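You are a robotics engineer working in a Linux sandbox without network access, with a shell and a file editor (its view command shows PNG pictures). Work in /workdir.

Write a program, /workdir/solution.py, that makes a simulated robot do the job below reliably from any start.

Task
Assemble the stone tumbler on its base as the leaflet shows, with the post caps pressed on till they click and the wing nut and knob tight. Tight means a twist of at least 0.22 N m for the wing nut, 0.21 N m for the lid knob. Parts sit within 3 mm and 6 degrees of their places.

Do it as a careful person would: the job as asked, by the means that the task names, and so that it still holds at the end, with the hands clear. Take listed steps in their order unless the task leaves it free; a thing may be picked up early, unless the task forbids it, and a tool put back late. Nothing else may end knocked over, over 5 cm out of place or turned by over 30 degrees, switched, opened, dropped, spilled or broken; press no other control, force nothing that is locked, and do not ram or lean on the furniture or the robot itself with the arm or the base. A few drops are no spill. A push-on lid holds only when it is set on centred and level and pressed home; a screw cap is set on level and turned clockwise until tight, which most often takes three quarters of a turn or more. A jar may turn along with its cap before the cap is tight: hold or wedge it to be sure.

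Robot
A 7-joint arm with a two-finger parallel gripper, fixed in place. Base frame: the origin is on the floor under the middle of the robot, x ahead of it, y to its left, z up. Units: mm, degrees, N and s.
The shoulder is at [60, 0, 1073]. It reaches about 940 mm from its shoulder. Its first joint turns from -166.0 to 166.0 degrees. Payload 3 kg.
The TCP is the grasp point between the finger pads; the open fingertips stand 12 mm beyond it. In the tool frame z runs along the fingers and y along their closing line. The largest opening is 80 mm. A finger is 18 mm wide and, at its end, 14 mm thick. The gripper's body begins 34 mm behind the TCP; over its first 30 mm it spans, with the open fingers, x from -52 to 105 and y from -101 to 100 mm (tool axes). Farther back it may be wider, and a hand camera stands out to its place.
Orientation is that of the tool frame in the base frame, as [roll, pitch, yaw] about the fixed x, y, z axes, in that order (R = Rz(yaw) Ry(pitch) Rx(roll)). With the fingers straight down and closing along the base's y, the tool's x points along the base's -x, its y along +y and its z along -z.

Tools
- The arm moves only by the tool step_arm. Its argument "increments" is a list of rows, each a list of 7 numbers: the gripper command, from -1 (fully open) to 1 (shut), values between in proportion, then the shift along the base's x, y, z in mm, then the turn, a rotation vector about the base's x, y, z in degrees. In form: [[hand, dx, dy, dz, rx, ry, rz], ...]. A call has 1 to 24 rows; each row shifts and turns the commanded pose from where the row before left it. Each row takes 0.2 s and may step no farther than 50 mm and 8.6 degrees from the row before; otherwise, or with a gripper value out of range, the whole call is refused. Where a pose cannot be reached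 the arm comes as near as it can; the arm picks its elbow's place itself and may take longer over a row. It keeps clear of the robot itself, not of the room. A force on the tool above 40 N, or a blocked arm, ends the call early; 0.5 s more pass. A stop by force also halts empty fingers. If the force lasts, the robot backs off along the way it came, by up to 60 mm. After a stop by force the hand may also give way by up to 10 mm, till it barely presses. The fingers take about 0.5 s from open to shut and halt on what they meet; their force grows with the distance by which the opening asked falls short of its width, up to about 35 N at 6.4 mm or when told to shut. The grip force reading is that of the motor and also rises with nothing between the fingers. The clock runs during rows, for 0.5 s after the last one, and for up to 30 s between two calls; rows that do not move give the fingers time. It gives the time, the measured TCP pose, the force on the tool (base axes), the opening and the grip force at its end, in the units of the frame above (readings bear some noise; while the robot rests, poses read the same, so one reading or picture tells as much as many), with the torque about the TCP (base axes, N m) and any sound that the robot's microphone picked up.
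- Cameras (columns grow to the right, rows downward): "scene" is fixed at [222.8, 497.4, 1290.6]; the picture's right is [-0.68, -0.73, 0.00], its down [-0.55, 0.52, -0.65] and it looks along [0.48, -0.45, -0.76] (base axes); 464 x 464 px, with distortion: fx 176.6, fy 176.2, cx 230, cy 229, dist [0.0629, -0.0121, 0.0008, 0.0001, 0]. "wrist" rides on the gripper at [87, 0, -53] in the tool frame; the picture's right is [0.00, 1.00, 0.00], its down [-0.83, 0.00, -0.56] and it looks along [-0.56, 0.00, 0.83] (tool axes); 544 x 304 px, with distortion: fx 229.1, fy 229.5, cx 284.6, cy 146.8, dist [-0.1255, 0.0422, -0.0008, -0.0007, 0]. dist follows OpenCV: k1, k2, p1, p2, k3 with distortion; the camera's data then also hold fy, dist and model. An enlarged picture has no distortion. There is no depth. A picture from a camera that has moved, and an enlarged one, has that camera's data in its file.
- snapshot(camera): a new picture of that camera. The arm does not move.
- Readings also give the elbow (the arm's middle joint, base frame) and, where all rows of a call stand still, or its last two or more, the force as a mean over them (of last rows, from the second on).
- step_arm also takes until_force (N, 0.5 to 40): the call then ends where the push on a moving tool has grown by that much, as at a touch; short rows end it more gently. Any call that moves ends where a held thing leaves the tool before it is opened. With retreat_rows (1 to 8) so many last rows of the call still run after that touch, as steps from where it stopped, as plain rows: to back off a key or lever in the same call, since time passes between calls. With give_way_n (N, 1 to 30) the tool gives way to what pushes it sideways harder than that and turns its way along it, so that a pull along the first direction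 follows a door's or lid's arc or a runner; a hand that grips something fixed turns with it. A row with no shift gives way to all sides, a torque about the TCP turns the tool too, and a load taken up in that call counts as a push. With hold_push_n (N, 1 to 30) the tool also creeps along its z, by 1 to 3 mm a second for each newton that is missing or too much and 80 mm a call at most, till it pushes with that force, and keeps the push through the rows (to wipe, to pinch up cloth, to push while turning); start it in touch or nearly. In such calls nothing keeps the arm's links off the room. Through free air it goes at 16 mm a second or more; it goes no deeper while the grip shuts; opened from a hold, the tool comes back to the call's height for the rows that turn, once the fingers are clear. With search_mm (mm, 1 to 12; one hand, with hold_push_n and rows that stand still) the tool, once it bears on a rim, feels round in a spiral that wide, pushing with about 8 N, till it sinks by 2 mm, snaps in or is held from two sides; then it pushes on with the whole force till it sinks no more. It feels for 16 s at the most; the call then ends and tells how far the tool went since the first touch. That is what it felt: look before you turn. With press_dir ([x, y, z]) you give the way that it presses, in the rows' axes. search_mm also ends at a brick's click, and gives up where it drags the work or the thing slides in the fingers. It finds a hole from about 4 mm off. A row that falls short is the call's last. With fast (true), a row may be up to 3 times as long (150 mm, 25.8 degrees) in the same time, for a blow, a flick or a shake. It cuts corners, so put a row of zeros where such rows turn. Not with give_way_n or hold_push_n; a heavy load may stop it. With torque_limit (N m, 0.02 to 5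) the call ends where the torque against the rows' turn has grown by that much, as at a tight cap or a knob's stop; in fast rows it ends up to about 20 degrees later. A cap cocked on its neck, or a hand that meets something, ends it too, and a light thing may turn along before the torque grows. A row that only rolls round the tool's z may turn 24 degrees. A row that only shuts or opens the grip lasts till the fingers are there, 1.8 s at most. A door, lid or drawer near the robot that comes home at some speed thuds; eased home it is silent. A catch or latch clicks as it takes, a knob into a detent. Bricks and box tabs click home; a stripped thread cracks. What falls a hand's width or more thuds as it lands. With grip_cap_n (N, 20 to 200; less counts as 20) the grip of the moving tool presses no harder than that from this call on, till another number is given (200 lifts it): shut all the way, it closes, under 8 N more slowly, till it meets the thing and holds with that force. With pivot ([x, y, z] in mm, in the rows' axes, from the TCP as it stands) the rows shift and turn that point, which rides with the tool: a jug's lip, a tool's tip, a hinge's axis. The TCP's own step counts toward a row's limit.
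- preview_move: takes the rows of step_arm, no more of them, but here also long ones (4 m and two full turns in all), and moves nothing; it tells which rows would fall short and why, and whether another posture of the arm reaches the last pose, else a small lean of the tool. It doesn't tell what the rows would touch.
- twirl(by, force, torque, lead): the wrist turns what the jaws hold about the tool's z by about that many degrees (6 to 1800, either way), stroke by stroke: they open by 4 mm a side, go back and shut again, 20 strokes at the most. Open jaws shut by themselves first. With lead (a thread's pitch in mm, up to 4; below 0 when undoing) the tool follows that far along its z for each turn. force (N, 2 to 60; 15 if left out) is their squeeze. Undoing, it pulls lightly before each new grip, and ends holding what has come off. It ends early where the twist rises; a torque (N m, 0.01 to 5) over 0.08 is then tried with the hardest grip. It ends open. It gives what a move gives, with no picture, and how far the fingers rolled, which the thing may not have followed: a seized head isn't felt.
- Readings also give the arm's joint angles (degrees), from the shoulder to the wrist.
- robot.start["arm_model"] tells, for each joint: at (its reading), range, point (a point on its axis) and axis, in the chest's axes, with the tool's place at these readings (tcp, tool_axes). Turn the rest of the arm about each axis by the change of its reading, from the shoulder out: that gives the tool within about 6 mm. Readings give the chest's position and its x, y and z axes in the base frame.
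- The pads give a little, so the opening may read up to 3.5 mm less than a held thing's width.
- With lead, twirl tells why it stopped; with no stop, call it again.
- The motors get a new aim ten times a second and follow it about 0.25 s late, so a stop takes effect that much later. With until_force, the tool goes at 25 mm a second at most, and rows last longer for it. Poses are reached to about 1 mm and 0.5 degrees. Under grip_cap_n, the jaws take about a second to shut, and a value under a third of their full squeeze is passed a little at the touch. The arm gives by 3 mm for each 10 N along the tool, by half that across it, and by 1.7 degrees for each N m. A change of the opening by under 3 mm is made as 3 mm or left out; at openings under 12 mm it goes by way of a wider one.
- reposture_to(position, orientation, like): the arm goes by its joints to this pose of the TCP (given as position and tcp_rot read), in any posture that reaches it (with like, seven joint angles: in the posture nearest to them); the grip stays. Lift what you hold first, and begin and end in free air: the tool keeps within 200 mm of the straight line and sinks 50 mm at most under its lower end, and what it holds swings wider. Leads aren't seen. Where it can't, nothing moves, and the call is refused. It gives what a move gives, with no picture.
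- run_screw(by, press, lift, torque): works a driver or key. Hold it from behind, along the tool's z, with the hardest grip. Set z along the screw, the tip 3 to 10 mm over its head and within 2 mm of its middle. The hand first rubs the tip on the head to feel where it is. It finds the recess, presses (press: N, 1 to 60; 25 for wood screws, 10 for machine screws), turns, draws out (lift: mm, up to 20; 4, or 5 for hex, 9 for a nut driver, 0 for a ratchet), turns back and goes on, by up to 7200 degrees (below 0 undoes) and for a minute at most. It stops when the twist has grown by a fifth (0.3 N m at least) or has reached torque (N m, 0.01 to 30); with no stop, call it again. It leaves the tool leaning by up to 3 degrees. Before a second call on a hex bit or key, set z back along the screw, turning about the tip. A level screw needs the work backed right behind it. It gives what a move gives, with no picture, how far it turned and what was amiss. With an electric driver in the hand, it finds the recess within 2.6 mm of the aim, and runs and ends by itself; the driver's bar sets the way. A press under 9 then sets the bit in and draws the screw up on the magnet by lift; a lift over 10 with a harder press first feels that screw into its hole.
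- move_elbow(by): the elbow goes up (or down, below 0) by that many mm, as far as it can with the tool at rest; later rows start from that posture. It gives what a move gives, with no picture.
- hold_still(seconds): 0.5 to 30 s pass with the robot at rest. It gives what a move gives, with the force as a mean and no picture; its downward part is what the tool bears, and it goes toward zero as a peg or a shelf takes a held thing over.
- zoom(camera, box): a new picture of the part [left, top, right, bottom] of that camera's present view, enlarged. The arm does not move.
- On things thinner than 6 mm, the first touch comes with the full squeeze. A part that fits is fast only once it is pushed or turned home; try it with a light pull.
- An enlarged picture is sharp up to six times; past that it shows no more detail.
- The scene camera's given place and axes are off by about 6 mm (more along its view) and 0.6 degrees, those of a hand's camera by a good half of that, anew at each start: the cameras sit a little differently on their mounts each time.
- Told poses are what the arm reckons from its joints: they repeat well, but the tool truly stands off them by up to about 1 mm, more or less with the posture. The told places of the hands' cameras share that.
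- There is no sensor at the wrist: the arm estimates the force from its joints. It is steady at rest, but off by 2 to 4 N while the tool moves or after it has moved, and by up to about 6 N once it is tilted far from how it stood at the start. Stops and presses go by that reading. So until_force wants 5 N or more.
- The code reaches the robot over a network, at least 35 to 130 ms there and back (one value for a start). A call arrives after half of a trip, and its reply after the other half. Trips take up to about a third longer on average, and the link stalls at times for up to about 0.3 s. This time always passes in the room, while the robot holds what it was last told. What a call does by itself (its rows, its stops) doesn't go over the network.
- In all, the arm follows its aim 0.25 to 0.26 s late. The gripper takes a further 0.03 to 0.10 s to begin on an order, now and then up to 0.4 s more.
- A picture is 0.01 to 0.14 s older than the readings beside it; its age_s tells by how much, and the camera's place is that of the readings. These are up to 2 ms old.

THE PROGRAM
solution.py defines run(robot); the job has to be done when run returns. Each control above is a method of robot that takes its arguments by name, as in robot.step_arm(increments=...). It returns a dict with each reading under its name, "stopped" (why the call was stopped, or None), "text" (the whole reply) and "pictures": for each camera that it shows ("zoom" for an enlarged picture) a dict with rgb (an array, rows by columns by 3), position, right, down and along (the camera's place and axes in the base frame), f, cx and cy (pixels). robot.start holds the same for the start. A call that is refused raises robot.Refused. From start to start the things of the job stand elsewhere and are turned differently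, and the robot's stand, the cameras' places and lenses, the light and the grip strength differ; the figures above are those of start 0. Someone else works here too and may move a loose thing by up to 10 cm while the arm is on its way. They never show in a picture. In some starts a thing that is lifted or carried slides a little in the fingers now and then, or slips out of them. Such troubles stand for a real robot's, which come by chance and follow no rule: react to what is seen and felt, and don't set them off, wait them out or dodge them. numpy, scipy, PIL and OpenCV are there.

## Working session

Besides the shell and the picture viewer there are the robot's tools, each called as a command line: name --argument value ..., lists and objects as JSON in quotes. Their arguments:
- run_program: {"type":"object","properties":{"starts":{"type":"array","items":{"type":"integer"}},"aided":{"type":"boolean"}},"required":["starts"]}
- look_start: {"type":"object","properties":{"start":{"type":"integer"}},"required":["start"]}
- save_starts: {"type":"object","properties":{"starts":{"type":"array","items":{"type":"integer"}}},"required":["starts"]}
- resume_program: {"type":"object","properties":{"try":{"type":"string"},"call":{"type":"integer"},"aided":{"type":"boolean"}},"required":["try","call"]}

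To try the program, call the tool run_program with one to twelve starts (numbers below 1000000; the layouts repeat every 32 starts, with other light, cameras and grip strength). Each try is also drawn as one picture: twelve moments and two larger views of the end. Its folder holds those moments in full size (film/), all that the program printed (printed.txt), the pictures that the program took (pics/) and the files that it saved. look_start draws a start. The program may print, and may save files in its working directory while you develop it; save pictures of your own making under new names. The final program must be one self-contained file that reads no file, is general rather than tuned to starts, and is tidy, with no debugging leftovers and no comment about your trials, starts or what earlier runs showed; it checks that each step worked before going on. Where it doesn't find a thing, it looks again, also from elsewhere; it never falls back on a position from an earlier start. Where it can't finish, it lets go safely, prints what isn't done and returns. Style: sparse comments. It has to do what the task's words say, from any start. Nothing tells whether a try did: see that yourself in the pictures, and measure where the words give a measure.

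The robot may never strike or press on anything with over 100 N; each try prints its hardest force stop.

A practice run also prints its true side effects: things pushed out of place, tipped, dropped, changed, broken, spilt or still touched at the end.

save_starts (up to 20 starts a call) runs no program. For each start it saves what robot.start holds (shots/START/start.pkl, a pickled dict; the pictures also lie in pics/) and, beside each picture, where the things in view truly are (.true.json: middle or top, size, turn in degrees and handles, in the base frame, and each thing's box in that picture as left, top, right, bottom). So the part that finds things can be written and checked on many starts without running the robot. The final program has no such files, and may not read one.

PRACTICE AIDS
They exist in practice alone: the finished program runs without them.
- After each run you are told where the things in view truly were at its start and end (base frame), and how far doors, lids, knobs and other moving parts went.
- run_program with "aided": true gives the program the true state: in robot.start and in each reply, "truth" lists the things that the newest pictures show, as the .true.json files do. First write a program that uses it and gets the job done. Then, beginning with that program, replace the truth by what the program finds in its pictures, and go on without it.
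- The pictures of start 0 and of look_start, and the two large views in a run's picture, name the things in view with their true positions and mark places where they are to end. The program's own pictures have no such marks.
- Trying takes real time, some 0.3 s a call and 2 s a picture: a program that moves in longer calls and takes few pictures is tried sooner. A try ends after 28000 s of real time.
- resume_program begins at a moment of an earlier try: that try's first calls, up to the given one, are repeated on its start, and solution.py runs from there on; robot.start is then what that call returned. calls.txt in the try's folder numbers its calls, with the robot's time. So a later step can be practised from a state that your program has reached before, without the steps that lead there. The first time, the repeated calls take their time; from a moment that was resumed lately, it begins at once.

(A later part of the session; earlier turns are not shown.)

```bash
cd /workdir; cat p6_job.py
```

```text
# ---------------------------------------------------------------- the job

STATIONS = [(90, v, 180) for v in (270, 90, -90, -270)] + [(-120, v, 0) for v in (-270, -90, 90, 250)]
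TABLE_MIDDLE, TABLE_REACH = frame(-15, 65), (235, 435)
ROD_TIP = Shape([Lathe([(0, 0), (2.8, 0), (2.8, 15), (2.95, 15), (2.95, 28.8), (1.95, 30), (0, 30)], at=(0, 0, -30))])
NUT_GRIP = hand_pose((-3, 0, 5.5), 0, -27) @ frame(z=-12)
NUT_SEAT, KNOB_SEAT = 149.0, 206.0
PRISED, KNOB_TORQUE = 1.2, 0.35
PLAIN, FAINT = 0.27, 0.15


def facing(base):
    """The base's pose, turned by quarters such that its x points across the table, away from the robot."""
    usual = azimuth(base[:3, 3]) - 22
    return frame(*base[:2, 3], TABLE, usual + wrap(heading(base[:2, 0]) - usual, 90))


class Load(NamedTuple):
    """A part in the fingers: its pose in the tool's frame, the opening that lets it go, and how it looked at first."""
    part: Part
    pose: np.ndarray
    opening: float
    seen: np.ndarray


class Job:
    def __init__(self, robot):
        self.robot, self.arm = robot, Arm(robot)
        self.bench = self.load = None
        self.mirages, self.disturbed = [], False

    # ------------------------------------------------------------ getting about

    def clearance(self, *tools):
        """The height from which the hand and its load pass over everything."""
        points = hand_points(80).T
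        if self.load:
            points = np.vstack([points, apply(self.load.pose, self.load.part.shape.skin(6))])
        ceiling = self.bench.ceiling(self.bench.parts(self.load and self.load.part))
        return ceiling + 18 - min((points @ tool[2, :3]).min() for tool in tools)

    def hub(self):
        az = azimuth(self.bench.base[:3, 3]) - 10
        return hand_pose(apply(frame(*SHOULDER[:2], 0, az), (500, 0, TABLE + 320)), az + 45)

    def route(self, goal):
        """Up, across above everything, and down."""
        arm = self.arm
        z = self.clearance(arm.pose, goal)
        up, over = (raised(pose, max(z - pose[2, 3], 0)) for pose in (arm.pose, goal))
        middle = arm.line(up, over, 10)
        middle = middle[len(middle) // 2]
        routes = [[up, over], [up, frame(*(self.hub() - middle)[:2, 3]) @ middle, over]]
        paths = [sum((arm.line(a, b)[:-1] for a, b in zip(r, r[1:])), [up]) for r in routes]
        strains = [self.bench.strain(np.array(path)) for path in paths]
        costs = [len(r) + 2 * np.isinf(s).sum() + s.clip(0, 6).max() / 2 for s, r in zip(strains, routes)]
        return [*routes[np.argmin(costs)], goal]

    def travel(self, goal, opening=None, down=0.0):
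        """Goes to the goal, in a posture that also allows going `down` from there."""
        arm = self.arm
        if abs(arm.angles[2]) > 105:
            self.unwind()
        route, ahead, room = self.route(goal), [raised(goal, -down)], self.bench.room()
        if opening:
            if route[0][2, 3] > arm.point[2]:
                arm.go(route[0], rest=0)
            arm.grip = 1 - opening / 40
        for rest in (len(route) - 1, 1):
            if self.posture_cost(arm.angles, arm.path(*route, *ahead), room) > 1:
                arm.go(*route[:-rest])
                route = route[-rest:]
                self.swing_elbow(arm.path(*route, *ahead), room)
        arm.go(*route)

    def posture_cost(self, angles, poses, room):
        """Above 1 if, along these poses, the arm would pass close to something, near a joint's limit or get twisted."""
        track, balls, aside = self.arm.linkage.foresee(angles, poses)
        spare = np.abs(track[:, None] - self.arm.linkage.limits).min()
        return ((max(30 - room(balls), 0) / 12) ** 2 + (max(7 - spare, 0) / 4) ** 2
                + max(aside / 65, aside / -140) ** 2 + (np.abs(track[:, 2]).max() / 80) ** 4)

    def swing_elbow(self, poses, room):
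        """Puts the elbow where it suits these poses best, in steps that leave the hand nearly at rest."""
        arm, swings = self.arm, [[]]
        for way in (8, -8):
            steps = [arm.angles]
            for _ in range(16):
                steps.append(arm.linkage.step(steps[-1], arm.pose, way))
            swings += [steps[4:n:4] + [steps[n]] for n in range(2, 17, 2)]
        swing = min(swings, key=lambda s: self.posture_cost(s[-1] if s else arm.angles, poses, room) + 0.15 * len(s))
        position, orientation = arm.reply['position'], arm.reply['tcp_rot']
        before = self.posture_cost(arm.angles, poses, room)  #DBG
        with suppress(self.robot.Refused):
            for angles in swing:
                arm.use('reposture_to', position=position, orientation=orientation, like=angles.tolist())
        log('  swing', len(swing), before, self.posture_cost(arm.angles, poses, room), np.round(swing[-1:]), np.round(arm.angles))  #DBG

    def unwind(self):
        """Turns a shoulder that has flipped over the right way round again."""
        hub = self.hub()
        az = float(azimuth(hub[:3, 3]))
        self.arm.move(*self.route(hub))
        log('  swing unwind', self.arm.angles)  #DBG
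        with suppress(self.robot.Refused):
            self.arm.use('reposture_to', position=hub[:3, 3].tolist(), orientation=[180, 0, float(wrap(az + 225))],
                         like=[az, 0, 0, 130, 0, 50, -45])

    # ------------------------------------------------------------ looking about

    def guess_base(self, picture):
        """Where the scene camera may be showing the base, the likeliest place first."""
        scene, guesses = View(picture), []
        for pose, _ in likely_places('base', [scene], frame(450, 100, TABLE), (450, 700), 3):
            region = scene.box(apply(pose, np.vstack([circle(150, 0), circle(130, 100)])))
            view = View(self.robot.zoom(camera='scene', box=region)['pictures']['zoom'])
            pose, match = best_match(SHAPES['base'], around(pose, 45, 3, span(9, 3)), [view], step=3)
            log('guess', untwist(pose), _, match)  #DBG
            guesses.append((match, facing(pose)))
        return [pose for match, pose in sorted(guesses, key=lambda guess: -guess[0]) if match > 0.25]

    def leave_rack(self, table_yaw):
        """The rack stands to the left, short of the table; a shift ahead and right clears it from either side."""
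        arm = self.arm
        poses = [frame(*apply(frame(yaw=table_yaw - 45), (way, 0, 0))) @ arm.pose for way in range(20, 141, 20)]
        poses = [pose for pose in poses if 290 < np.linalg.norm(pose[:2, 3] - SHOULDER[:2]) < 600]
        if poses and azimuth(arm.point) > table_yaw + 20:
            arm.go(poses[-1], step=25, rest=0)

    def swing(self, az):
        """Turns about the shoulder with the hand drawn in."""
        arm = self.arm
        reach = min(np.linalg.norm(arm.point[:2] - SHOULDER[:2]), 350)
        start, yaw = azimuth(arm.point), yaw_of(arm.pose)
        arm.go(*[hand_pose(apply(frame(*SHOULDER[:2], 0, start + s * (az - start)), (reach, 0, TABLE + 310)),
                           yaw + s * wrap(az - yaw)) for s in np.linspace(0, 1, 6)], rest=4)

    def find_base(self):
        arm, shape = self.arm, SHAPES['base']
        guesses = self.guess_base(self.robot.start['pictures']['scene'])
        self.leave_rack(heading(guesses[0][:2, 0]) if guesses else 0)
        for az in (0, -30, 15, 40, None):
            for pose in guesses:
                toward = azimuth(pose[:3, 3])
                self.swing(toward)
                arm.go(drawn_in(hand_pose(pose[:3, 3] + (0, 0, 280), toward, 15)), rest=4)
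                view = arm.snapshot()
                places = sum((likely_places('base', [view], raised(pose, z), (100, 100), 1) for z in (-12, 0, 12)), [])
                pose, rating = max(places, key=lambda place: place[1], default=(pose, 0))
                log('wrist', untwist(pose), rating)  #DBG
                if rating > 0.13:
                    pose = best_match(shape, around(pose, 8, 2, span(4, 2), span(6, 3)), [view], step=2)[0]
                    return facing(pose)
            if az is not None:
                self.swing(az)
                guesses = self.guess_base(self.robot.snapshot(camera='scene')['pictures']['scene'])
                guesses += [pose for pose, _ in likely_places('base', [arm.snapshot()], frame(*SHOULDER[:2], TABLE, az)
                                                              @ frame(600), (250, 350), 1)]
        raise Trouble('the base is nowhere to be seen')

    def measure_base(self):
        """Finds the base, and with it how the hand camera really sits."""
        arm, base, views = self.arm, self.find_base(), []
        for yaw, z, tilt in ((0, 280, 15), (-90, 175, 0), (0, 175, 0), (90, 175, 0), (180, 175, 0), (180, 280, 15)):
            arm.go(drawn_in(hand_pose(base[:3, 3] + (0, 0, z), azimuth(base[:3, 3]) + yaw, tilt)), rest=4)
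            views.append(arm.zoom(apply(base, square(85, 0) + square(85, 50) + square(60, 108))))
        fingers = []
        for gap in (30, 55):
            arm.open_to(gap)
            pads = box((-12, 12), (-gap / 2 - 20, gap / 2 + 20), (-10, 14))
            fingers.append(arm.zoom(apply(arm.pose, pads.corners)))
        arm.open_to(80)
        mount, offset, base = calibrate(views, base, fingers)
        arm.adjust(mount, offset)
        self.bench = Bench(base)

    def look_at(self, spot, yaw, tilt):
        """Aims the hand camera at the spot, as well as the arm's reach allows."""
        tool = hand_pose((0, 0, 0), azimuth(spot) + yaw, tilt)
        camera = self.arm.camera(tool)
        tool[:3, 3] = spot - 330 * camera[:3, 2] - camera[:3, 3]
        out, farthest = tool[:2, 3] - SHOULDER[:2], 735 - 55 * np.cos(np.radians(yaw)) if tilt else 740
        tool[:2, 3] = SHOULDER[:2] + unit(out) * np.clip(np.linalg.norm(out), 340, farthest)
        tool[2, 3] = max(tool[2, 3], self.clearance(tool))
        tools = np.array([frame(*SHOULDER, -2 * k) @ frame(*-SHOULDER) @ tool for k in range(15)])
        self.travel(tools[(self.bench.strain(tools) + 0.1 * np.arange(15)).argmin()], 80)

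    def survey(self, shift):
        """Pictures of the table round the base, from above."""
        base, views = self.bench.base, []
        for u, v, turn in STATIONS:
            spot = apply(base, (u + shift[0], v + shift[1], 0))
            self.look_at(spot, turn + np.clip(wrap(heading(base[:2, 0]) - azimuth(spot)), -60, 15), 25)
            views.append(self.arm.snapshot())
        return views

    def sightings(self, kind, count, views, known):
        """Ratings and parts for the places where this kind seems to be; it is searched for if some have gone."""
        bench = self.bench

        def sighting(form, place):
            pose, score, colour = identify(form, place, views, bench.solids(bench.fitted))
            doubts = sum(kind == other and apart(pose, mirage) < 6 for other, mirage in self.mirages)
            doubts += 2 * all((inv(bench.base) @ pose)[:2, 3] > LEAFLET_CORNER)
            return score * colour ** 0.5 * 0.7 ** doubts, Part(form, pose)

        seen = [sighting(old.form, old.pose) for old in known if old.kind == kind]
        if sum(rating > 0.45 for rating, _ in seen) < count:
            seen += [sighting(form, place) for form in (forms(kind) if self.disturbed else [kind])
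                     for place, _ in likely_places(form, views, bench.base @ TABLE_MIDDLE, TABLE_REACH, count + 6)]
        return seen

    def inspect(self, part, others):
        """Looks at a part from three sides to see how it lies; None if it isn't there."""
        views, blockers = [], self.bench.solids(self.bench.fitted + others)
        far = np.linalg.norm(part.pose[:2, 3] - SHOULDER[:2]) > 580
        for yaw, tilt in ((180 * far, 25), (90, 0), (-90, 0)):
            self.look_at(apply(part.pose, (0, 0, 10)), yaw, tilt)
            views.append(self.arm.zoom(part.bounds(part.pose, 18)))
        matches = [(*attitude(form, part.pose, views, blockers), form) for form in forms(part.kind)]
        pose, score, form = max(matches, key=lambda match: match[1] * (1.12 if 'upturned' in match[2] else 1))
        log('inspect', untwist(pose)[[0, 1, 5]], *[f'{m[2]} {m[1]:.2f}' for m in matches])  #DBG
        for view in views: keep('inspect', form, pose, view, blockers)  #DBG
        return Part(form, pose) if score > 0.48 else None

    def take_stock(self, attempt):
        """Finds the parts that are still to be fitted."""
        bench, views, known, inspected = self.bench, [], self.bench.loose, []
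        wanted = Counter(seat.kind for step in bench.steps for seat in step)
        bench.loose = known + [Part('platform', bench.base)] * ('platform' in wanted)

        def confirmed(part, plain):
            for old in known:
                if plain and old.form == part.form and apart(old.pose, part.pose) < 3:
                    return old
            if plain and not (self.disturbed and forms(part.kind) != [part.kind]):
                return part
            for earlier, result in inspected:
                if earlier.kind == part.kind and apart(earlier.pose, part.pose) < 12:
                    return result
            inspected.append((part, self.inspect(part, found)))
            return inspected[-1][1]

        def lacking(kind):
            return sum(part.kind == kind for part in found) < wanted[kind]

        def free(part):
            return (np.abs((inv(bench.base) @ part.pose)[:2, 3]).max() > 76 and
                    all(apart(part.pose, other.pose) > 0.6 * (part.size + other.size) for other in found))

        for k, least in ((attempt, PLAIN), (attempt + 1, FAINT)):
            views += self.survey(apply(frame(yaw=140 * k), (35 * bool(k), 0, 0)))
            seen, found = [s for kind, count in wanted.items() for s in self.sightings(kind, count, views, known)], []
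            for rating, part in sorted(seen, key=lambda s: -s[0] - (s[0] > PLAIN and s[1].kind == 'bowl')):
                if rating > least and lacking(part.kind) and free(part):
                    if (part := confirmed(part, rating > PLAIN)) and free(part):
                        found.append(part)
                        log('found', part.form, untwist(part.pose)[[0, 1, 5]], rating)  #DBG
            if len(found) == sum(wanted.values()):
                break
        bench.loose, self.disturbed = found, True
        for old in known:
            if lacking(old.kind) and bench.steps and old.seat in bench.steps[0] and self.seen_seated(old, 0.15):
                bench.note(old)

    # ------------------------------------------------------------ taking a part

    def sideways(self, tool):
        """The yaw a quarter turn from the tool's, on the side with room in the last joint."""
        yaw = unwound(yaw_of(tool), tool[:3, 3])
        return yaw - np.copysign(90, yaw - azimuth(tool[:3, 3]) - np.mean(YAW_RANGE))

    def sight_loose(self, part, reach):
        view, blockers = self.arm.zoom(part.bounds(part.pose, 8 + reach)), self.bench.solids(self.bench.parts(part))
        pose = identify(part.form, part.pose, [view], blockers, reach, 1.0)[0]
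< truncated lines 278-372 >
...to `lift` above that."""
        arm, seat = self.arm, tool[2, 3]
        slack = {'knob': 2.5, 'lid': 4}.get(self.load.part.kind, 7) if entry else 7
        arm.go(raised(tool, entry + 3), step=8)
        arm.settle(raised(tool, entry + 3), 0.3 if entry else 1.0)
        for force in (8, 12, 0, 12):
            if force:
                z = self.lower(seat + (lift or -3), force, (seat + entry - 2, seat + lift))
            elif entry and not lift:
                arm.follow([], 3, hold_push_n=10, search_mm=4, press_dir=[0, 0, -1])
                log('  search', arm.reply.get('the tool went since the first touch'))  #DBG
                arm.aim, z = arm.pose, arm.point[2]
            if z < seat + lift + slack:
                return
        raise Trouble(f'the {self.load.part.kind} does not go onto its place')

    def carry(self, seat):
        """Brings the load over its seat; returns its pose there and how far above that it can be let go."""
        arm, bench = self.arm, self.bench
        part, held, opening, _ = self.load
        turns = TURNS[fitting_turns(seat)]
        if seat.tilt is not None:
            tool = hand_pose((0, 0, 0), 0, seat.tilt)
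            lowest = min(apply(tool @ held, part.shape.skin(2.5))[:, 2].min(), apply(tool, FINGERTIPS)[:, 2].min() - 1)
            turns = turns @ raised(tool, -lowest) @ held
        cost, lifts = bench.rate_seat(seat, turns @ inv(held), opening, bench.parts(part))
        cost += bench.sequel(part, seat)[fitting_turns(seat)]
        i = np.argmin(cost + np.abs(wrap(yaw_of(bench.target(seat) @ turns @ inv(held)) - yaw_of(arm.pose))) / 400)
        if np.isinf(cost[i]):
            raise Trouble(f'there is no room to set the {part.kind} down')
        target = bench.target(seat) @ turns[i]
        height = max(seat.guide - seat.z, 0) + 22
        self.travel(raised(target @ inv(held), height), down=height - lifts[i])
        return target, lifts[i] + 1.5 * (seat.tilt is not None)

    def put(self, seat):
        arm, bench, (part, _, opening, _) = self.arm, self.bench, self.load
        target, lift = self.carry(seat)
        seen = self.sight_load(12 if part.size > 40 else 7)
        held = self.load.pose if seen is None else seen @ inv(self.load.seen) @ self.load.pose
        slid = np.linalg.norm((held - self.load.pose)[:3, 3])
        log('  slid', slid)  #DBG
        if slid > (1.5 if part.size > 40 else 0.6):
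            self.load = self.load._replace(pose=held, seen=seen)
            if seat.guide and part.size < 40 and slid > 2.5:
                raise Trouble(f'the {part.kind} slid in the fingers')
            target, lift = self.carry(seat)
        part.pose, part.seat = target, seat if seat.guide else None
        if part.kind == 'cap':
            arm.heard = ''
        self.insert(target @ inv(self.load.pose), max(seat.guide - seat.z, 0), lift)
        log('  put', seat, 'lift', lift, 'at', untwist(inv(target) @ arm.pose @ self.load.pose), arm.force)  #DBG
        if part.seat and part.kind == 'cap':
            part.fast = self.press_home()
        if part.seat and part.kind == 'knob':
            self.twirl(part)
        arm.open_to(opening)
        self.load, part.barred = None, []
        part.moves += 1
        if part.seat:
            if not self.seen_seated(part, 0.3):
                raise Trouble(f'the {part.kind} is not on its place')
            bench.note(part)

    def seen_seated(self, part, needed):
        """Whether the part sits on its seat; it gets a second look, from the side, if the first leaves doubt.

        A ring may hang askew on a shoulder of the rod instead. The next part pushes it home, as its own height shows.
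        """
        arm, bench, seat = self.arm, self.bench, part.seat
        tool = hand_pose(apply(part.pose, (0, 0, max(seat.guide - seat.z, part.height) + 28)), yaw_of(arm.pose))
        if seat not in STEPS[0]:
            tool[2, 3] = max(self.clearance(tool), bench.base[2, 3] + ROD_TIP_HEIGHT + 30)
        points = apply(part.pose, np.vstack([circle(min(part.size, 70) + 8, z)
                                             for z in (-3, min(part.height, 45) + 8 + seat.snag)]))
        choices = [around(part.pose, 2, 1, span(30 * (part.kind == 'nut'), 6), span(2, 1))]
        if seat.snag:
            choices.append([pose @ twist(turn=(a, b, 0)) for a in span(18, 6) for b in span(18, 6)
                            for pose in around(part.pose, 2, 1, lifts=seat.snag + span(6, 2))])
        for yaw in (yaw_of(tool), self.sideways(tool)):
            self.travel(drawn_in(hand_pose(tool[:3, 3], yaw)))
            view, blockers = arm.zoom(points), bench.solids(bench.parts(part))
            for poses in choices:
                pose, score = best_match(part.shape, poses, [view], blockers)
                log('  seated', untwist(inv(part.pose) @ pose), score)  #DBG
                keep('seat', part.kind, pose, view, blockers)  #DBG
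                if score > needed:
                    return True
        return False

    def measure_rod(self):
        arm, bench = self.arm, self.bench
        blockers = bench.solids([part for part in bench.fitted if part.kind != 'platform'])
        tip = bench.rod @ frame(z=ROD_TIP_HEIGHT)
        tool = hand_pose(apply(tip, (0, 0, 30)), yaw_of(arm.pose))
        poses, views = [], []
        for yaw in (yaw_of(tool), self.sideways(tool)):
            self.travel(drawn_in(hand_pose(tool[:3, 3], yaw)), 30)
            view = arm.zoom(apply(tip, circle(7, 4).tolist() + circle(7, -24).tolist()))
            pose, score = best_match(ROD_TIP, around(tip, 3.6, 0.3), [view], blockers, 0.3)
            fit = Fit(ROD_TIP, pose, [view], (1, 1, 0, 0, 0, 0), blockers=blockers, reach=0.4)
            log('  rod', apply(inv(bench.base), fit.pose[:3, 3])[:2], score, fit.quality)  #DBG
            keep('rod', 'rod', fit.pose, view, blockers)  #DBG
            if score > 0.2:
                poses, views = poses + [fit.pose], views + [view]
        if poses:
            bench.rod = frame(*(crossing(poses, views) - bench.base)[:2, 3]) @ bench.base
            log('  rod at', apply(inv(bench.base), bench.rod[:3, 3])[:2])  #DBG

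    # ------------------------------------------------------------ making fast

    def press_home(self):
        """Presses down, harder and harder, till a cap clicks."""
        arm = self.arm
        calm = arm.force[2]
        while 'snap' not in arm.heard and arm.force[2] - calm < 28 and arm.aim[2, 3] > arm.point[2] - 22:
            if not arm.follow([raised(arm.aim, -2)], 1):
                break
            log('  press', arm.point[2], arm.force, arm.heard)  #DBG
        arm.move(raised(arm.aim, arm.point[2] - arm.aim[2, 3]), step=3, rest=0)
        return 'snap' in arm.heard

    def press_cap(self, cap):
        """Presses a cap home with the shut fingertips."""
        arm, home = self.arm, apply(cap.pose, (0, 0, cap.height + 12))
        tools = np.array([hand_pose(home, yaw) for yaw in YAWS])
        tool = tools[(self.bench.terrain(cap.pose, self.bench.parts(cap)).rate(raised(tools, 1), 0)[0]).argmin()]
        self.travel(raised(tool, 12), 0.1)
        arm.heard = ''
        arm.move(raised(tool, -1), step=1.5, until_force=7)
        cap.fast = self.press_home() or arm.point[2] < home[2] + 0.8
        if not cap.fast:
            raise Trouble('a cap does not click')

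    def sight_nut(self, nut):
        blockers = self.bench.solids(self.bench.parts(nut))
        view = self.arm.zoom(nut.bounds(nut.pose, 8))
        matches = [best_match(nut.shape, [nut.pose @ frame(0, y, z, turn + yaw) for y in span(1, 1) for z in span(2, 1)
                                          for yaw in span(30, 3)], [view], blockers) for turn in (0, -60, 60)]
        pose, score = max(matches, key=lambda match: match[1])
        log('  nut', pose[2, 3] - self.bench.base[2, 3], heading(pose[:2, 0]), *[m[1] for m in matches])  #DBG
        keep('nut', 'nut', pose, view, blockers)  #DBG
        if score < 0.2:
            raise Trouble('the wing nut cannot be made out on the rod')
        nut.pose = frame(*nut.pose[:2, 3], pose[2, 3], heading(pose[:2, 0]))

    def tighten_nut(self, nut):
        """Grips the nut between its wings, with the hand leaning past the rod, and turns it half a turn at a time.

        The hand gives way sideways, since a push on the rod would lever the caps off. The twist that the arm reckons
        is too rough to go by; but from about 0.45 N m on the wings prise the shut fingers apart.
        """
        arm, bench = self.arm, self.bench
        self.measure_rod()
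        nut.pose = frame(*(bench.rod - nut.pose)[:2, 3]) @ nut.pose
        centre, give = apply(bench.rod, (0, 0, NUT_SEAT)), np.zeros(2)

        def wrench(yaw, dz=0.0):
            return frame(*centre + (*give, dz), yaw) @ NUT_GRIP

        def orbit(stop, dz=0.0):
            start = unwound(yaw_of(arm.aim), centre)
            return [wrench(yaw, dz) for yaw in np.linspace(start, stop, int(abs(stop - start) / 8.4) + 2)[1:]]

        toward = azimuth(centre)
        end = toward - (90 if overreach(wrench(toward + 180)[None]) else 5)
        for stroke in range(26):
            yaw = end + 27 + (heading(nut.pose[:2, 0]) - end - 27) % 180
            if not stroke:
                self.travel(wrench(yaw, 25), 28)
            elif not arm.follow(orbit(yaw, 25), 2):
                raise Trouble('the hand cannot get round the rod')
            self.sight_nut(nut)
            miss = wrap(heading(nut.pose[:2, 0]) - yaw, 180)
            if abs(miss) > 25 or yaw + miss > end + 214:
                continue
            yaw += miss - 8
            arm.go(wrench(yaw, 20), rest=0)
            if not arm.creep(wrench(yaw), 8):
                raise Trouble('something is in the way of the fingers at the wing nut')
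            calm = arm.force
            arm.open_to(0)
            if not 14 < arm.gap < 23:
                arm.open_to(28)
                raise Trouble('the fingers did not close on the wing nut')
            gaps, height = [arm.gap], nut.pose[2, 3] - centre[2]
            while yaw > end + 5 and len(gaps) < 30 and gaps[-1] < min(gaps) + PRISED:
                give[:] = 0.92 * give + 0.06 * (arm.force - calm)[:2]
                arm.follow(orbit(max(yaw - (25 if height > 1.2 else 12), end)), 2, until_force=9)
                gaps.append(arm.gap)
                yaw = unwound(yaw_of(arm.aim), centre)
                log('    turn', yaw, arm.reply['moment'][2] + np.cross(arm.point - centre, arm.force - calm)[2] / 1000, np.dot(arm.reply['moment'], -arm.pose[:3, 2]), arm.force - calm, arm.gap, arm.reply['gripper_force'], give, bool(arm.stopped))  #DBG
            arm.open_to(28)
            yaw += 12
            arm.go(wrench(yaw), wrench(yaw, 25), rest=0)
            nut.pose = frame(*nut.pose[:3, 3], yaw + 6)
            if gaps[-1] >= min(gaps) + PRISED:
                if height > 3:
                    raise Trouble('the wing nut binds above its seat')
                nut.fast = True
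                return
        raise Trouble('the wing nut does not get tight')

    def twirl(self, knob):
        arm = self.arm
        for _ in range(4):
            arm.use('twirl', by=1800, force=15, torque=KNOB_TORQUE, lead=1)
            log('  twirl', arm.reply['fingers rolled'], arm.point, arm.force)  #DBG
            if 'torque asked' in str(arm.stopped):
                knob.fast = True
                knob.pose[2, 3] = self.bench.base[2, 3] + KNOB_SEAT
                return

    def tighten_knob(self, knob):
        """Takes hold of the knob anew and turns it on."""
        tool = hand_pose(apply(knob.pose, (0, 0, 14)), azimuth(knob.pose[:3, 3]) + 45)
        self.travel(tool, 45)
        self.arm.settle(tool, 0.3)
        self.twirl(knob)
        self.arm.open_to(45)
        if not knob.fast:
            raise Trouble('the knob does not get tight')

    # ------------------------------------------------------------ the whole

    def let_go(self):
        """Frees the hand after a setback; what it still holds goes back onto the table."""
        arm = self.arm
        if 'blocked' in str(arm.stopped):
            arm.use('move_elbow', by=300)
        if self.load and arm.gap > 2.5:
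            for seat in list(self.bench.free_spots(self.load.part))[:4]:
                with suppress(Trouble):
                    if self.load and arm.gap > 2.5:
                        self.put(seat)
        if self.load:
            arm.open_to(self.load.opening)
            self.load = None
        arm.move(raised(arm.pose, max(self.clearance(arm.pose) - arm.point[2], 0)))

    def undone(self):
        steps, fitted = (self.bench.steps, self.bench.fitted) if self.bench else (STEPS, [])
        return ([f'make the {part.kind} fast' for part in fitted if not part.fast] +
                [f'fit the {seat.kind}' for step in steps for seat in step])

    def advance(self):
        """Does the next thing that is due."""
        if 'pop' in self.arm.heard and 'fit the bowl' in self.undone():
            self.arm.heard = ''
            for part in self.bench.fitted:
                part.fast = part.kind != 'cap'
        for part in self.bench.fitted:
            if not part.fast:
                return {'cap': self.press_cap, 'nut': self.tighten_nut, 'knob': self.tighten_knob}[part.kind](part)
        grasp = self.bench.next_grasp()
        log('GRASP', grasp.part.kind, grasp.cost, 'tilt', np.degrees(np.arccos(np.clip(-grasp.tool[2, 2], -1, 1))), grasp.seat, self.arm.reply['t'])  #DBG
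        if grasp.seat.guide > POST_TOP:
            self.measure_rod()
        self.take(grasp)
        self.put(grasp.seat)
        if grasp.seat.tilt is not None:
            self.bench.loose.remove(grasp.part)
            raise Trouble(f'the {grasp.part.kind} had fallen over')

    def assemble(self):
        """Works on until the job is done, or until a dozen setbacks in a row have brought it no further."""
        setbacks = Counter()
        while max(setbacks.values(), default=0) < 12:
            try:
                if not self.bench:
                    self.measure_base()
                if self.bench.steps:
                    self.take_stock(sum(setbacks.values()))
                while self.undone():
                    self.advance()
                return
            except (Trouble, self.robot.Refused) as trouble:
                print(f'Setback: {trouble}.')
                setbacks[tuple(self.undone())] += 1
                with suppress(Trouble, self.robot.Refused):
                    if self.bench:
                        self.let_go()


def run(robot):
    job = Job(robot)
    job.assemble()
    if job.bench:
        with suppress(Trouble):
            job.travel(job.hub())
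    undone = job.undone() + ['press a cap on again'] * ('pop' in job.arm.heard)
    print(f'Not done: {"; ".join(undone)}.' if undone else 'The tumbler is assembled.')
```

```bash
cd /workdir; cat p4_find.py; cat p2_vision.py
```

```text
# ---------------------------------------------------------------- finding things

class Look(NamedTuple):
    """How a kind of thing is told: a top face (height, inner and outer radius) and its tone against the table."""
    face: tuple
    tone: tuple
    spread: tuple
    period: float = 0


LOOKS = {
    'base': Look((47, 15, 65), (-0.3, -0.1, -0.1), (0.5, 0.05, 0.05), 90),
    'spring': Look((32, 5, 9), (-0.1, 0.1, 0.42), (0.45, 0.08, 0.18)),
    'coupling': Look((33, 8, 13), (0, 0.67, 0.07), (0.45, 0.25, 0.12), 90),
    'platform': Look((4, 20, 60), (0.3, -0.02, -0.01), (1.0, 0.06, 0.08), 90),
    'cap': Look((19, 0, 7), (-0.55, -0.03, -0.03), (0.28, 0.06, 0.06)),
    'cushion': Look((10, 10, 25), (-0.55, -0.04, -0.03), (0.25, 0.06, 0.06)),
    'bowl': Look((75, 20, 72), (-0.6, -0.36, -0.45), (0.6, 0.15, 0.18)),
    'spacer': Look((10, 7, 13), (0.2, -0.02, -0.02), (0.6, 0.06, 0.08)),
    'nut': Look((12, 6, 9), (-0.1, 0.11, 0.38), (0.45, 0.08, 0.18), 180),
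    'lid': Look((10, 25, 70), (0, 0.15, 0.73), (0.4, 0.08, 0.25)),
    'washer': Look((10, 5, 11), (0.4, -0.01, 0.02), (0.22, 0.06, 0.06)),
    'knob': Look((17, 0, 13), (-0.2, 0.7, 0.06), (0.45, 0.25, 0.12)),
}
LOOKS.update({form: LOOKS[form.split()[1]]._replace(face=face, period=period) for form, face, period in (
    ('lying spring', (15, 0, 8), 180), ('lying coupling', (27.7, 0, 13), 180), ('lying cap', (15, 0, 8), 360),
    ('lying spacer', (21, 0, 5), 180), ('lying nut', (15, 0, 7), 360), ('lying washer', (19, 0, 5), 180),
    ('lying knob', (23, 0, 8), 360), ('upturned cap', (20, 5, 9), 0), ('upturned nut', (19, 6, 9), 180),
    ('upturned knob', (18, 7, 15), 0))})


def likeness(look, contrast):
    return np.exp(-0.5 * (((contrast - look.tone) / look.spread) ** 2).sum(-1))


@cache
def stencil(kind, yaw, step):
    """The outline of the top face, as weights for an edge field."""
    points, tangents = SHAPES[kind].edges(np.array([0.01, 0.02, 1e4]), step / 2)
    keep = np.abs(points[:, 2] - LOOKS[kind].face[0]) < 8
    turn = np.exp(1j * np.radians(yaw))
    cells, tangents = (turn * (v[keep, 0] + 1j * v[keep, 1]) for v in (points / step, tangents))
    n = int(np.abs(cells).max()) + 2
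    weights = np.zeros((2 * n + 1, 2 * n + 1), np.complex64)
    np.add.at(weights, (np.round(cells.imag).astype(int) + n, np.round(cells.real).astype(int) + n), -tangents ** 2)
    return weights / len(cells)


def ground_tone(tones, size):
    middle, gain = np.median(tones[::4, ::4], (0, 1)), np.float32([60, 250, 250])
    coarse = np.clip((tones[::2, ::2] - middle) * gain + 128.5, 0, 255).astype(np.uint8)
    coarse = cv2.medianBlur(coarse, int(size / 4) * 2 + 1).astype(np.float32)
    return cv2.resize((coarse - 128) / gain + middle, tones.shape[1::-1])


def likely_places(kind, views, middle, reach, count):
    """Poses within `reach` (along x and y) of `middle` where the top face seems to show."""
    look = LOOKS[kind]
    z, inner, outer = look.face
    step = 1.25 if outer < 20 else 2.0 if outer < 50 else 3.0
    x, y = np.meshgrid(span(reach[0] + 2 * outer, step), span(reach[1] + 2 * outer, step))
    face = apply(middle, np.stack([x, y, z + 0 * x], -1))
    r = np.hypot(*np.meshgrid(span(outer, step), span(outer, step)))
    patch = np.float32((r >= inner) & (r <= outer))
    yaws = np.arange(0, look.period, 240 / outer if outer > 20 else 15) if look.period else [0]
    field, colour, weights = 0, 0, 0.1
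    for view in views:
        uv = view.project(face)
        tones = sample(view.tones, uv)
        weight = sample(view.clear, uv) * view.within(uv) * (0.05 + unit(view.eye - face)[..., 2] ** 6)
        like = likeness(look, tones - ground_tone(tones, (5 * outer + 20) / step))
        field = field + weight * edge_field(tones, 0.7)
        colour, weights = colour + weight * like, weights + weight
    edges = np.array([sum(cv2.filter2D(np.float32(part(field / weights)), -1, part(stencil(kind, yaw, step)).copy())
                          for part in (np.real, np.imag)) for yaw in yaws])
    score = (edges.max(0) + 0.05) * cv2.filter2D(colour / weights, -1, patch / patch.sum())
    score[(np.abs(x) > reach[0]) | (np.abs(y) > reach[1])] = 0
    places = []
    while len(places) < count and score.max() > 0.02:
        i = np.unravel_index(score.argmax(), score.shape)
        places.append((middle @ frame(x[i], y[i], 0, yaws[edges[:, i[0], i[1]].argmax()]), score[i]))
        score[np.hypot(x - x[i], y - y[i]) < 1.2 * outer + 5] = 0
    return places


def around(pose, reach, step, yaws=(0,), lifts=(0,)):
    return [pose @ frame(x, y, z, yaw) for x in span(reach, step) for y in span(reach, step)
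            for z in lifts for yaw in yaws]


def colour_match(kind, pose, views, blockers=()):
    look = LOOKS[kind]
    z, inner, outer = look.face
    face = apply(pose, np.vstack([circle(r, z + 1) for r in np.linspace(inner + 0.5, outer - 0.5, 3)]))
    ground = apply(pose, np.vstack([circle(outer * k + 10, z, n=30) for k in (1.2, 1.8, 2.4)]))
    likes = []
    for view in views:
        uv = view.project(face[in_sight(face, view.eye, [*view.hidden_by, *blockers])])
        tones = [sample(view.tones, p[None, view.within(p)])[0]
                 for p in (uv, view.project(ground)) if view.within(p).sum() > 10]
        if len(tones) == 2:
            likes.append(likeness(look, np.median(tones[0], 0) - np.median(tones[1], 0)))
    return np.mean(likes) if likes else 0.0


def identify(kind, pose, views, blockers=(), reach=2.5, step=1.25):
    """The best pose near this one for a thing that stands on the table, and how well the views bear it out."""
    shape, look = SHAPES[kind], LOOKS[kind]
    views = [v for v in views if v.within(v.project(apply(pose, (0, 0, look.face[0]))))]
    views = sorted(views, key=lambda v: -unit(v.eye - pose[:3, 3])[2])[:4]
    turn = np.degrees(step / (look.face[2] + 6))
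    yaws = span(max(2.1 * turn, 2), turn) if look.period else (0,)
    pose, score = best_match(shape, around(pose, reach, step, yaws), views, blockers, step)
    return pose, score, colour_match(kind, pose, views, blockers)


def forms(kind):
    return [form for form in LOOKS if form.split()[-1] == kind]


def attitude(form, place, views, blockers):
    """The best pose of this form anywhere near the place, turned in any way, and its score."""
    shape, period = SHAPES[form], LOOKS[form].period
    rough = sorted((best_match(shape, around(place @ frame(yaw=yaw), 12, 2), views, blockers, 2)
                    for yaw in np.arange(0, period or 1, 15)), key=lambda match: -match[1])
    matches = []
    for pose, _ in rough[:4]:
        poses = around(pose, 2.4, 0.6, span(9 * bool(period), 3))
        each = [best_match(shape, poses, [view], blockers, 0.6) for view in views]
        matches.append((max(each, key=lambda match: match[1])[0], np.mean([score for _, score in each if score] or 0)))
    return max(matches, key=lambda match: match[1])


def crossing(poses, views):
    """The last pose, shifted to where the views' bearings on the thing cross."""
    across = np.array([unit((pose[:2, 3] - view.eye[:2])[::-1] * (1, -1)) for pose, view in zip(poses, views)])
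    misses = [line @ (pose - poses[-1])[:2, 3] for line, pose in zip(across, poses)]
    return frame(*np.linalg.solve(across.T @ across + 0.02 * np.eye(2), across.T @ misses)) @ poses[-1]


def sight_fingers(view):
    """The fingers' true place in the frame of the told tool pose."""
    shape = pad_lines(view.gap)
    poses = around(view.tool, 2.4, 0.4, lifts=span(3.2, 0.4))
    fit = Fit(shape, best_match(shape, poses, [view], step=0.4)[0], [view], (2, 2, 2, 0, 0, 0), reach=0.5)
    return (inv(view.tool) @ fit.pose)[:3, 3]


def calibrate(views, base, finger_views):
    """The hand camera's mounting, the fingers' offset and the base's pose that best explain these views."""
    shape, fingers, nearby = SHAPES['base'], [], around(base, 16, 2, span(3, 1.5))

    def matches(mount):
        for view in views:
            view.pose = view.told @ mount
        return [best_match(shape, nearby, [view], step=2) for view in views]

    mount = max((frame(z=z) for z in span(24, 3)), key=lambda mount: sum(score for _, score in matches(mount)))
    poses = [pose for pose, _ in matches(mount)]
    for first in (True, False):
        sightings = []
        for view, pose in zip(views, poses):
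            view.pose = view.told @ mount
            fit = Fit(shape, pose if first else base, [view], (8, 8, 8, 2, 2, 3), reach=2 if first else 1, count=900)
            log('  basefit', untwist(inv(base) @ fit.pose), fit.quality)  #DBG
            spread = np.linalg.inv(fit.information) + np.diag([0.15, 0.15, 0.3, 0.1, 0.1, 0.05]) ** 2
            sightings.append((inv(fit.pose) @ view.pose, view.told, np.linalg.cholesky(np.linalg.inv(spread)).T))
        for view in [] if first else finger_views:
            view.pose, view.hidden_by = view.told @ mount, []
            fingers.append((apply(inv(view.pose) @ view.tool, sight_fingers(view)), inv(view.tool) @ view.told))

        def offsets(mount):
            return np.array([apply(bracket @ mount, seen) for seen, bracket in fingers]).reshape(-1, 3)

        def misfit(x):
            mount = twist(x[:3], x[3:6])
            errors = [weight @ untwist(seen @ inv(told @ mount) @ frame(*x[6:])) for seen, told, weight in sightings]
            return np.r_[np.concatenate(errors), (offsets(mount) / (1, 1, 0.15)).ravel(),
                         x[:3] / (8, 8, 14), x[3:6] / 0.6, (x[8] - TABLE) / (0.05 if first else 0.7)]

        result = least_squares(misfit, np.r_[untwist(mount), base[:3, 3], heading(base[:2, 0])], loss='soft_l1')
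        mount, base = twist(result.x[:3], result.x[3:6]), frame(*result.x[6:])
        log('cal', result.x, np.abs(result.fun).max(), np.sqrt((result.fun ** 2).mean()), offsets(mount).ravel())  #DBG
    if np.mean(result.fun ** 2) > 4:
        raise Trouble('the pictures of the base do not agree')
    return mount, frame(*offsets(mount).mean(0)[:2].clip(-1.2, 1.2)), base


# ---------------------------------------------------------------- pictures

class View:
    """A picture with its camera; `hidden_by` lists the (shape, pose) pairs that ride with the camera."""

    def __init__(self, picture, mount=np.eye(4), hidden_by=()):
        u, _, v = np.linalg.svd(np.c_[picture['right'], picture['down'], picture['along']])
        self.told = np.r_[np.c_[u @ v, picture['position']], [[0, 0, 0, 1]]]
        self.pose = self.told @ mount
        self.focal = np.array([picture['f'], picture.get('fy', picture['f'])])
        self.centre = np.array([picture['cx'], picture['cy']])
        self.dist = np.array(picture.get('dist', np.zeros(5)), float)
        self.rgb = np.asarray(picture['rgb'])
        self.size = np.array(self.rgb.shape[1::-1])
        self.hidden_by = list(hidden_by)

    @property
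    def eye(self):
        return self.pose[:3, 3]

    def project(self, points):
        q = (points - self.eye) @ self.pose[:3, :3]
        xy = q[..., :2] / np.maximum(q[..., 2:], 1e-3)
        if self.dist.any():
            k1, k2, p1, p2, k3 = self.dist
            x, y = np.clip(xy[..., 0], -2.5, 2.5), np.clip(xy[..., 1], -2.5, 2.5)
            r = x * x + y * y
            gain = 1 + r * (k1 + r * (k2 + r * k3))
            xy = np.where((r < 5)[..., None], np.stack([x * gain + 2 * p1 * x * y + p2 * (r + 2 * x * x),
                                                        y * gain + p1 * (r + 2 * y * y) + 2 * p2 * x * y], -1), 99)
        return self.centre + self.focal * xy

    def within(self, uv, margin=3):
        return ((uv >= margin) & (uv < self.size - 1 - margin)).all(-1)

    def box(self, points):
        uv = np.clip(self.project(np.asarray(points)), 0, self.size)
        half = np.maximum((uv.max(0) - uv.min(0)) / 2, self.size / 12)
        middle = np.clip((uv.max(0) + uv.min(0)) / 2, half, self.size - half)
        return [float(v) for v in (*(middle - half), *(middle + half))]

    def scale(self, point):
        """Pixels per mm at that point."""
        return self.focal[0] / max((point - self.eye) @ self.pose[:3, 2], 20)

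    @cached_property
    def tones(self):
        """Log brightness, red against green, and green against blue."""
        r, g, b = cv2.split(np.log(cv2.GaussianBlur(self.rgb.astype(np.float32), (0, 0), 0.8) + 8))
        return cv2.merge([(r + g + b) / 3, r - g, g - b])

    @cached_property
    def clear(self):
        """1 where the fingers don't hide the scene, else 0."""
        mask = np.ones(self.rgb.shape[:2], np.float32)
        for shape, pose in self.hidden_by:
            for solid in shape.solids:
                corners = self.project(apply(pose, solid.corners)).round().astype(np.int32)
                cv2.fillConvexPoly(mask, cv2.convexHull(corners), 0)
        return mask


def sample(image, uv):
    uv = uv.astype(np.float32)
    return cv2.remap(image, uv[..., 0], uv[..., 1], cv2.INTER_LINEAR, borderMode=cv2.BORDER_REPLICATE)


def slopes(tones, blur=0.0):
    """Gradients as complex numbers, in units of what bare surfaces show."""
    if blur > 0.3:
        tones = cv2.GaussianBlur(tones, (0, 0), blur)
    g = cv2.Scharr(tones, cv2.CV_32F, 1, 0) + 1j * cv2.Scharr(tones, cv2.CV_32F, 0, 1)
    size = np.linalg.norm(g[::3, ::3], axis=-1)
    return g / (2.5 * np.median(size[size > 0]) + 0.01)


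def edge_field(tones, blur=0.0):
    """Edge direction as a doubled angle, of length 0 (no edge) to 1."""
    g = slopes(tones, blur)
    return (g * g).sum(-1) / ((np.abs(g) ** 2).sum(-1) + 1)


RAY_STEPS = np.r_[0.5, 1, 1.6, 2.3, np.arange(3, 30, 1.5), np.arange(30, 150, 3)]


def in_sight(points, eye, blockers):
    rays = points[:, None] + unit(eye - points)[:, None] * RAY_STEPS[:, None]
    seen = np.ones(len(points), bool)
    for shape, pose in blockers:
        seen[seen] = ~shape.contains(apply(inv(pose), rays[seen])).any(1)
    return seen


def outline(shape, pose, view, blockers=(), count=300):
    """Points and directions (base frame) of the edges that this view should show."""
    eye = apply(inv(pose), view.eye)
    length = 3.0 * view.within(view.project(apply(pose, shape.edges(eye, 3.0)[0]))).sum()
    step = max(length / count, 1.5 / view.scale(pose[:3, 3]))
    points, tangents = shape.edges(eye, step)
    points, tangents = apply(pose, points), tangents @ pose[:3, :3].T
    keep = view.within(view.project(points))
    keep[keep] = in_sight(points[keep], view.eye, [(shape, pose), *view.hidden_by, *blockers])
    return points[keep], tangents[keep]


def best_match(shape, poses, views, blockers=(), step=1.0):
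    """The pose whose outline lies best on the pictures' edges; the poses lie about `step` mm apart."""
    poses = np.array(poses)
    middle = poses[len(poses) // 2]
    scores, total = np.zeros(len(poses)), 1
    for view in views:
        points, tangents = outline(shape, middle, view, blockers, 200)
        if len(points) < 10:
            continue
        field = edge_field(view.tones, 0.45 * step * view.scale(points.mean(0)))
        field = cv2.merge([field.real, field.imag])
        ends = [apply(inv(middle), p) for p in (points, points + 0.1 * tangents)]
        a, b = (view.project(p @ poses[:, :3, :3].transpose(0, 2, 1) + poses[:, None, :3, 3]) for p in ends)
        t, f = unit(b - a), sample(field, a)
        agree = f[..., 0] * (t[..., 1] ** 2 - t[..., 0] ** 2) - 2 * f[..., 1] * t[..., 0] * t[..., 1]
        scores += (agree * view.within(a)).sum(1)
        total += len(points)
    return poses[scores.argmax()], scores.max() / total


def edge_candidates(view, points, tangents, reach):
    """Edges across each outline point: their offsets (px), their strengths, and the outline's normals."""
    uv = view.project(points)
    t = unit(view.project(points + 0.1 * tangents) - uv)
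    normals = t[:, ::-1] * (1, -1)
    s = span(reach + 1, 0.5)
    g = slopes(view.tones)
    line = uv[:, None] + s[:, None] * normals[:, None]
    across = sum(sample(part, line + k * t[:, None]) * normals[:, None, axis, None]
                 for axis, part in enumerate((g.real.copy(), g.imag.copy())) for k in (-2, 0, 2))
    size = np.linalg.norm(across, axis=-1) / 3
    a, b, c = size[:, :-2], size[:, 1:-1], size[:, 2:]
    offsets = s[1:-1] + 0.25 * np.clip((a - c) / np.minimum(a - 2 * b + c, -1e-6), -2, 2)
    return offsets, ((b > a) & (b >= c)) * b * b / (b * b + 1), normals


class Fit:
    """Pulls a shape's outline onto the edges in some views.

    The pose may shift and turn in the axes of `about`, by roughly `freedom` (three mm, three degrees).
    `quality` is the share of the outline that then lies on an edge.
    """

    def __init__(self, shape, pose, views, freedom, about=None, blockers=(), reach=1.5, count=500):
        about = pose if about is None else about
        prior = np.diag(1 / np.maximum(freedom, 1e-4) ** 2)
        nudges = [about @ twist(e[:3], e[3:]) @ inv(about) for e in 0.01 * np.eye(6)]
        self.pose, self.quality, self.information, self.points = pose, 0.0, prior, 0
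        x = np.zeros(6)
        for width in (reach, reach / 2, reach / 4):
            rows = []
            for view in views:
                points, tangents = outline(shape, self.pose, view, blockers, count)
                if len(points) >= 10:
                    px = max(width * view.scale(points.mean(0)), 1.5)
                    offsets, strengths, normals = edge_candidates(view, points, tangents, 2 * px)
                    uv = view.project(points)
                    rates = np.array([((view.project(apply(n, points)) - uv) * normals).sum(1) for n in nudges]).T * 100
                    rows.append((offsets, strengths, rates, px))
            if not rows:
                return
            dx = np.zeros(6)
            for shrink in np.repeat([0.7, 0.5, 0.35], 4):
                self.information, pull = prior.copy(), -prior @ x
                for offsets, strengths, rates, px in rows:
                    sigma = max(shrink * px, 0.7)
                    w = strengths * np.exp(-0.5 * ((offsets - (rates @ dx)[:, None]) / sigma) ** 2)
                    mass = w.sum(1)
                    weight = mass / (mass + 0.3) / (4 * sigma ** 2)
                    self.information += (rates.T * weight) @ rates
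                    pull += (rates.T * weight) @ ((w * offsets).sum(1) / (mass + 1e-9))
                dx = np.linalg.solve(self.information, pull)
            x += dx
            self.pose = about @ twist(x[:3], x[3:]) @ inv(about) @ pose
        hits = np.concatenate([(s * np.exp(-0.5 * ((o - (r @ dx)[:, None]) / max(1.0, 0.6 * px)) ** 2)).max(1)
                               for o, s, r, px in rows])
        self.quality, self.points = hits.mean(), len(hits)
```

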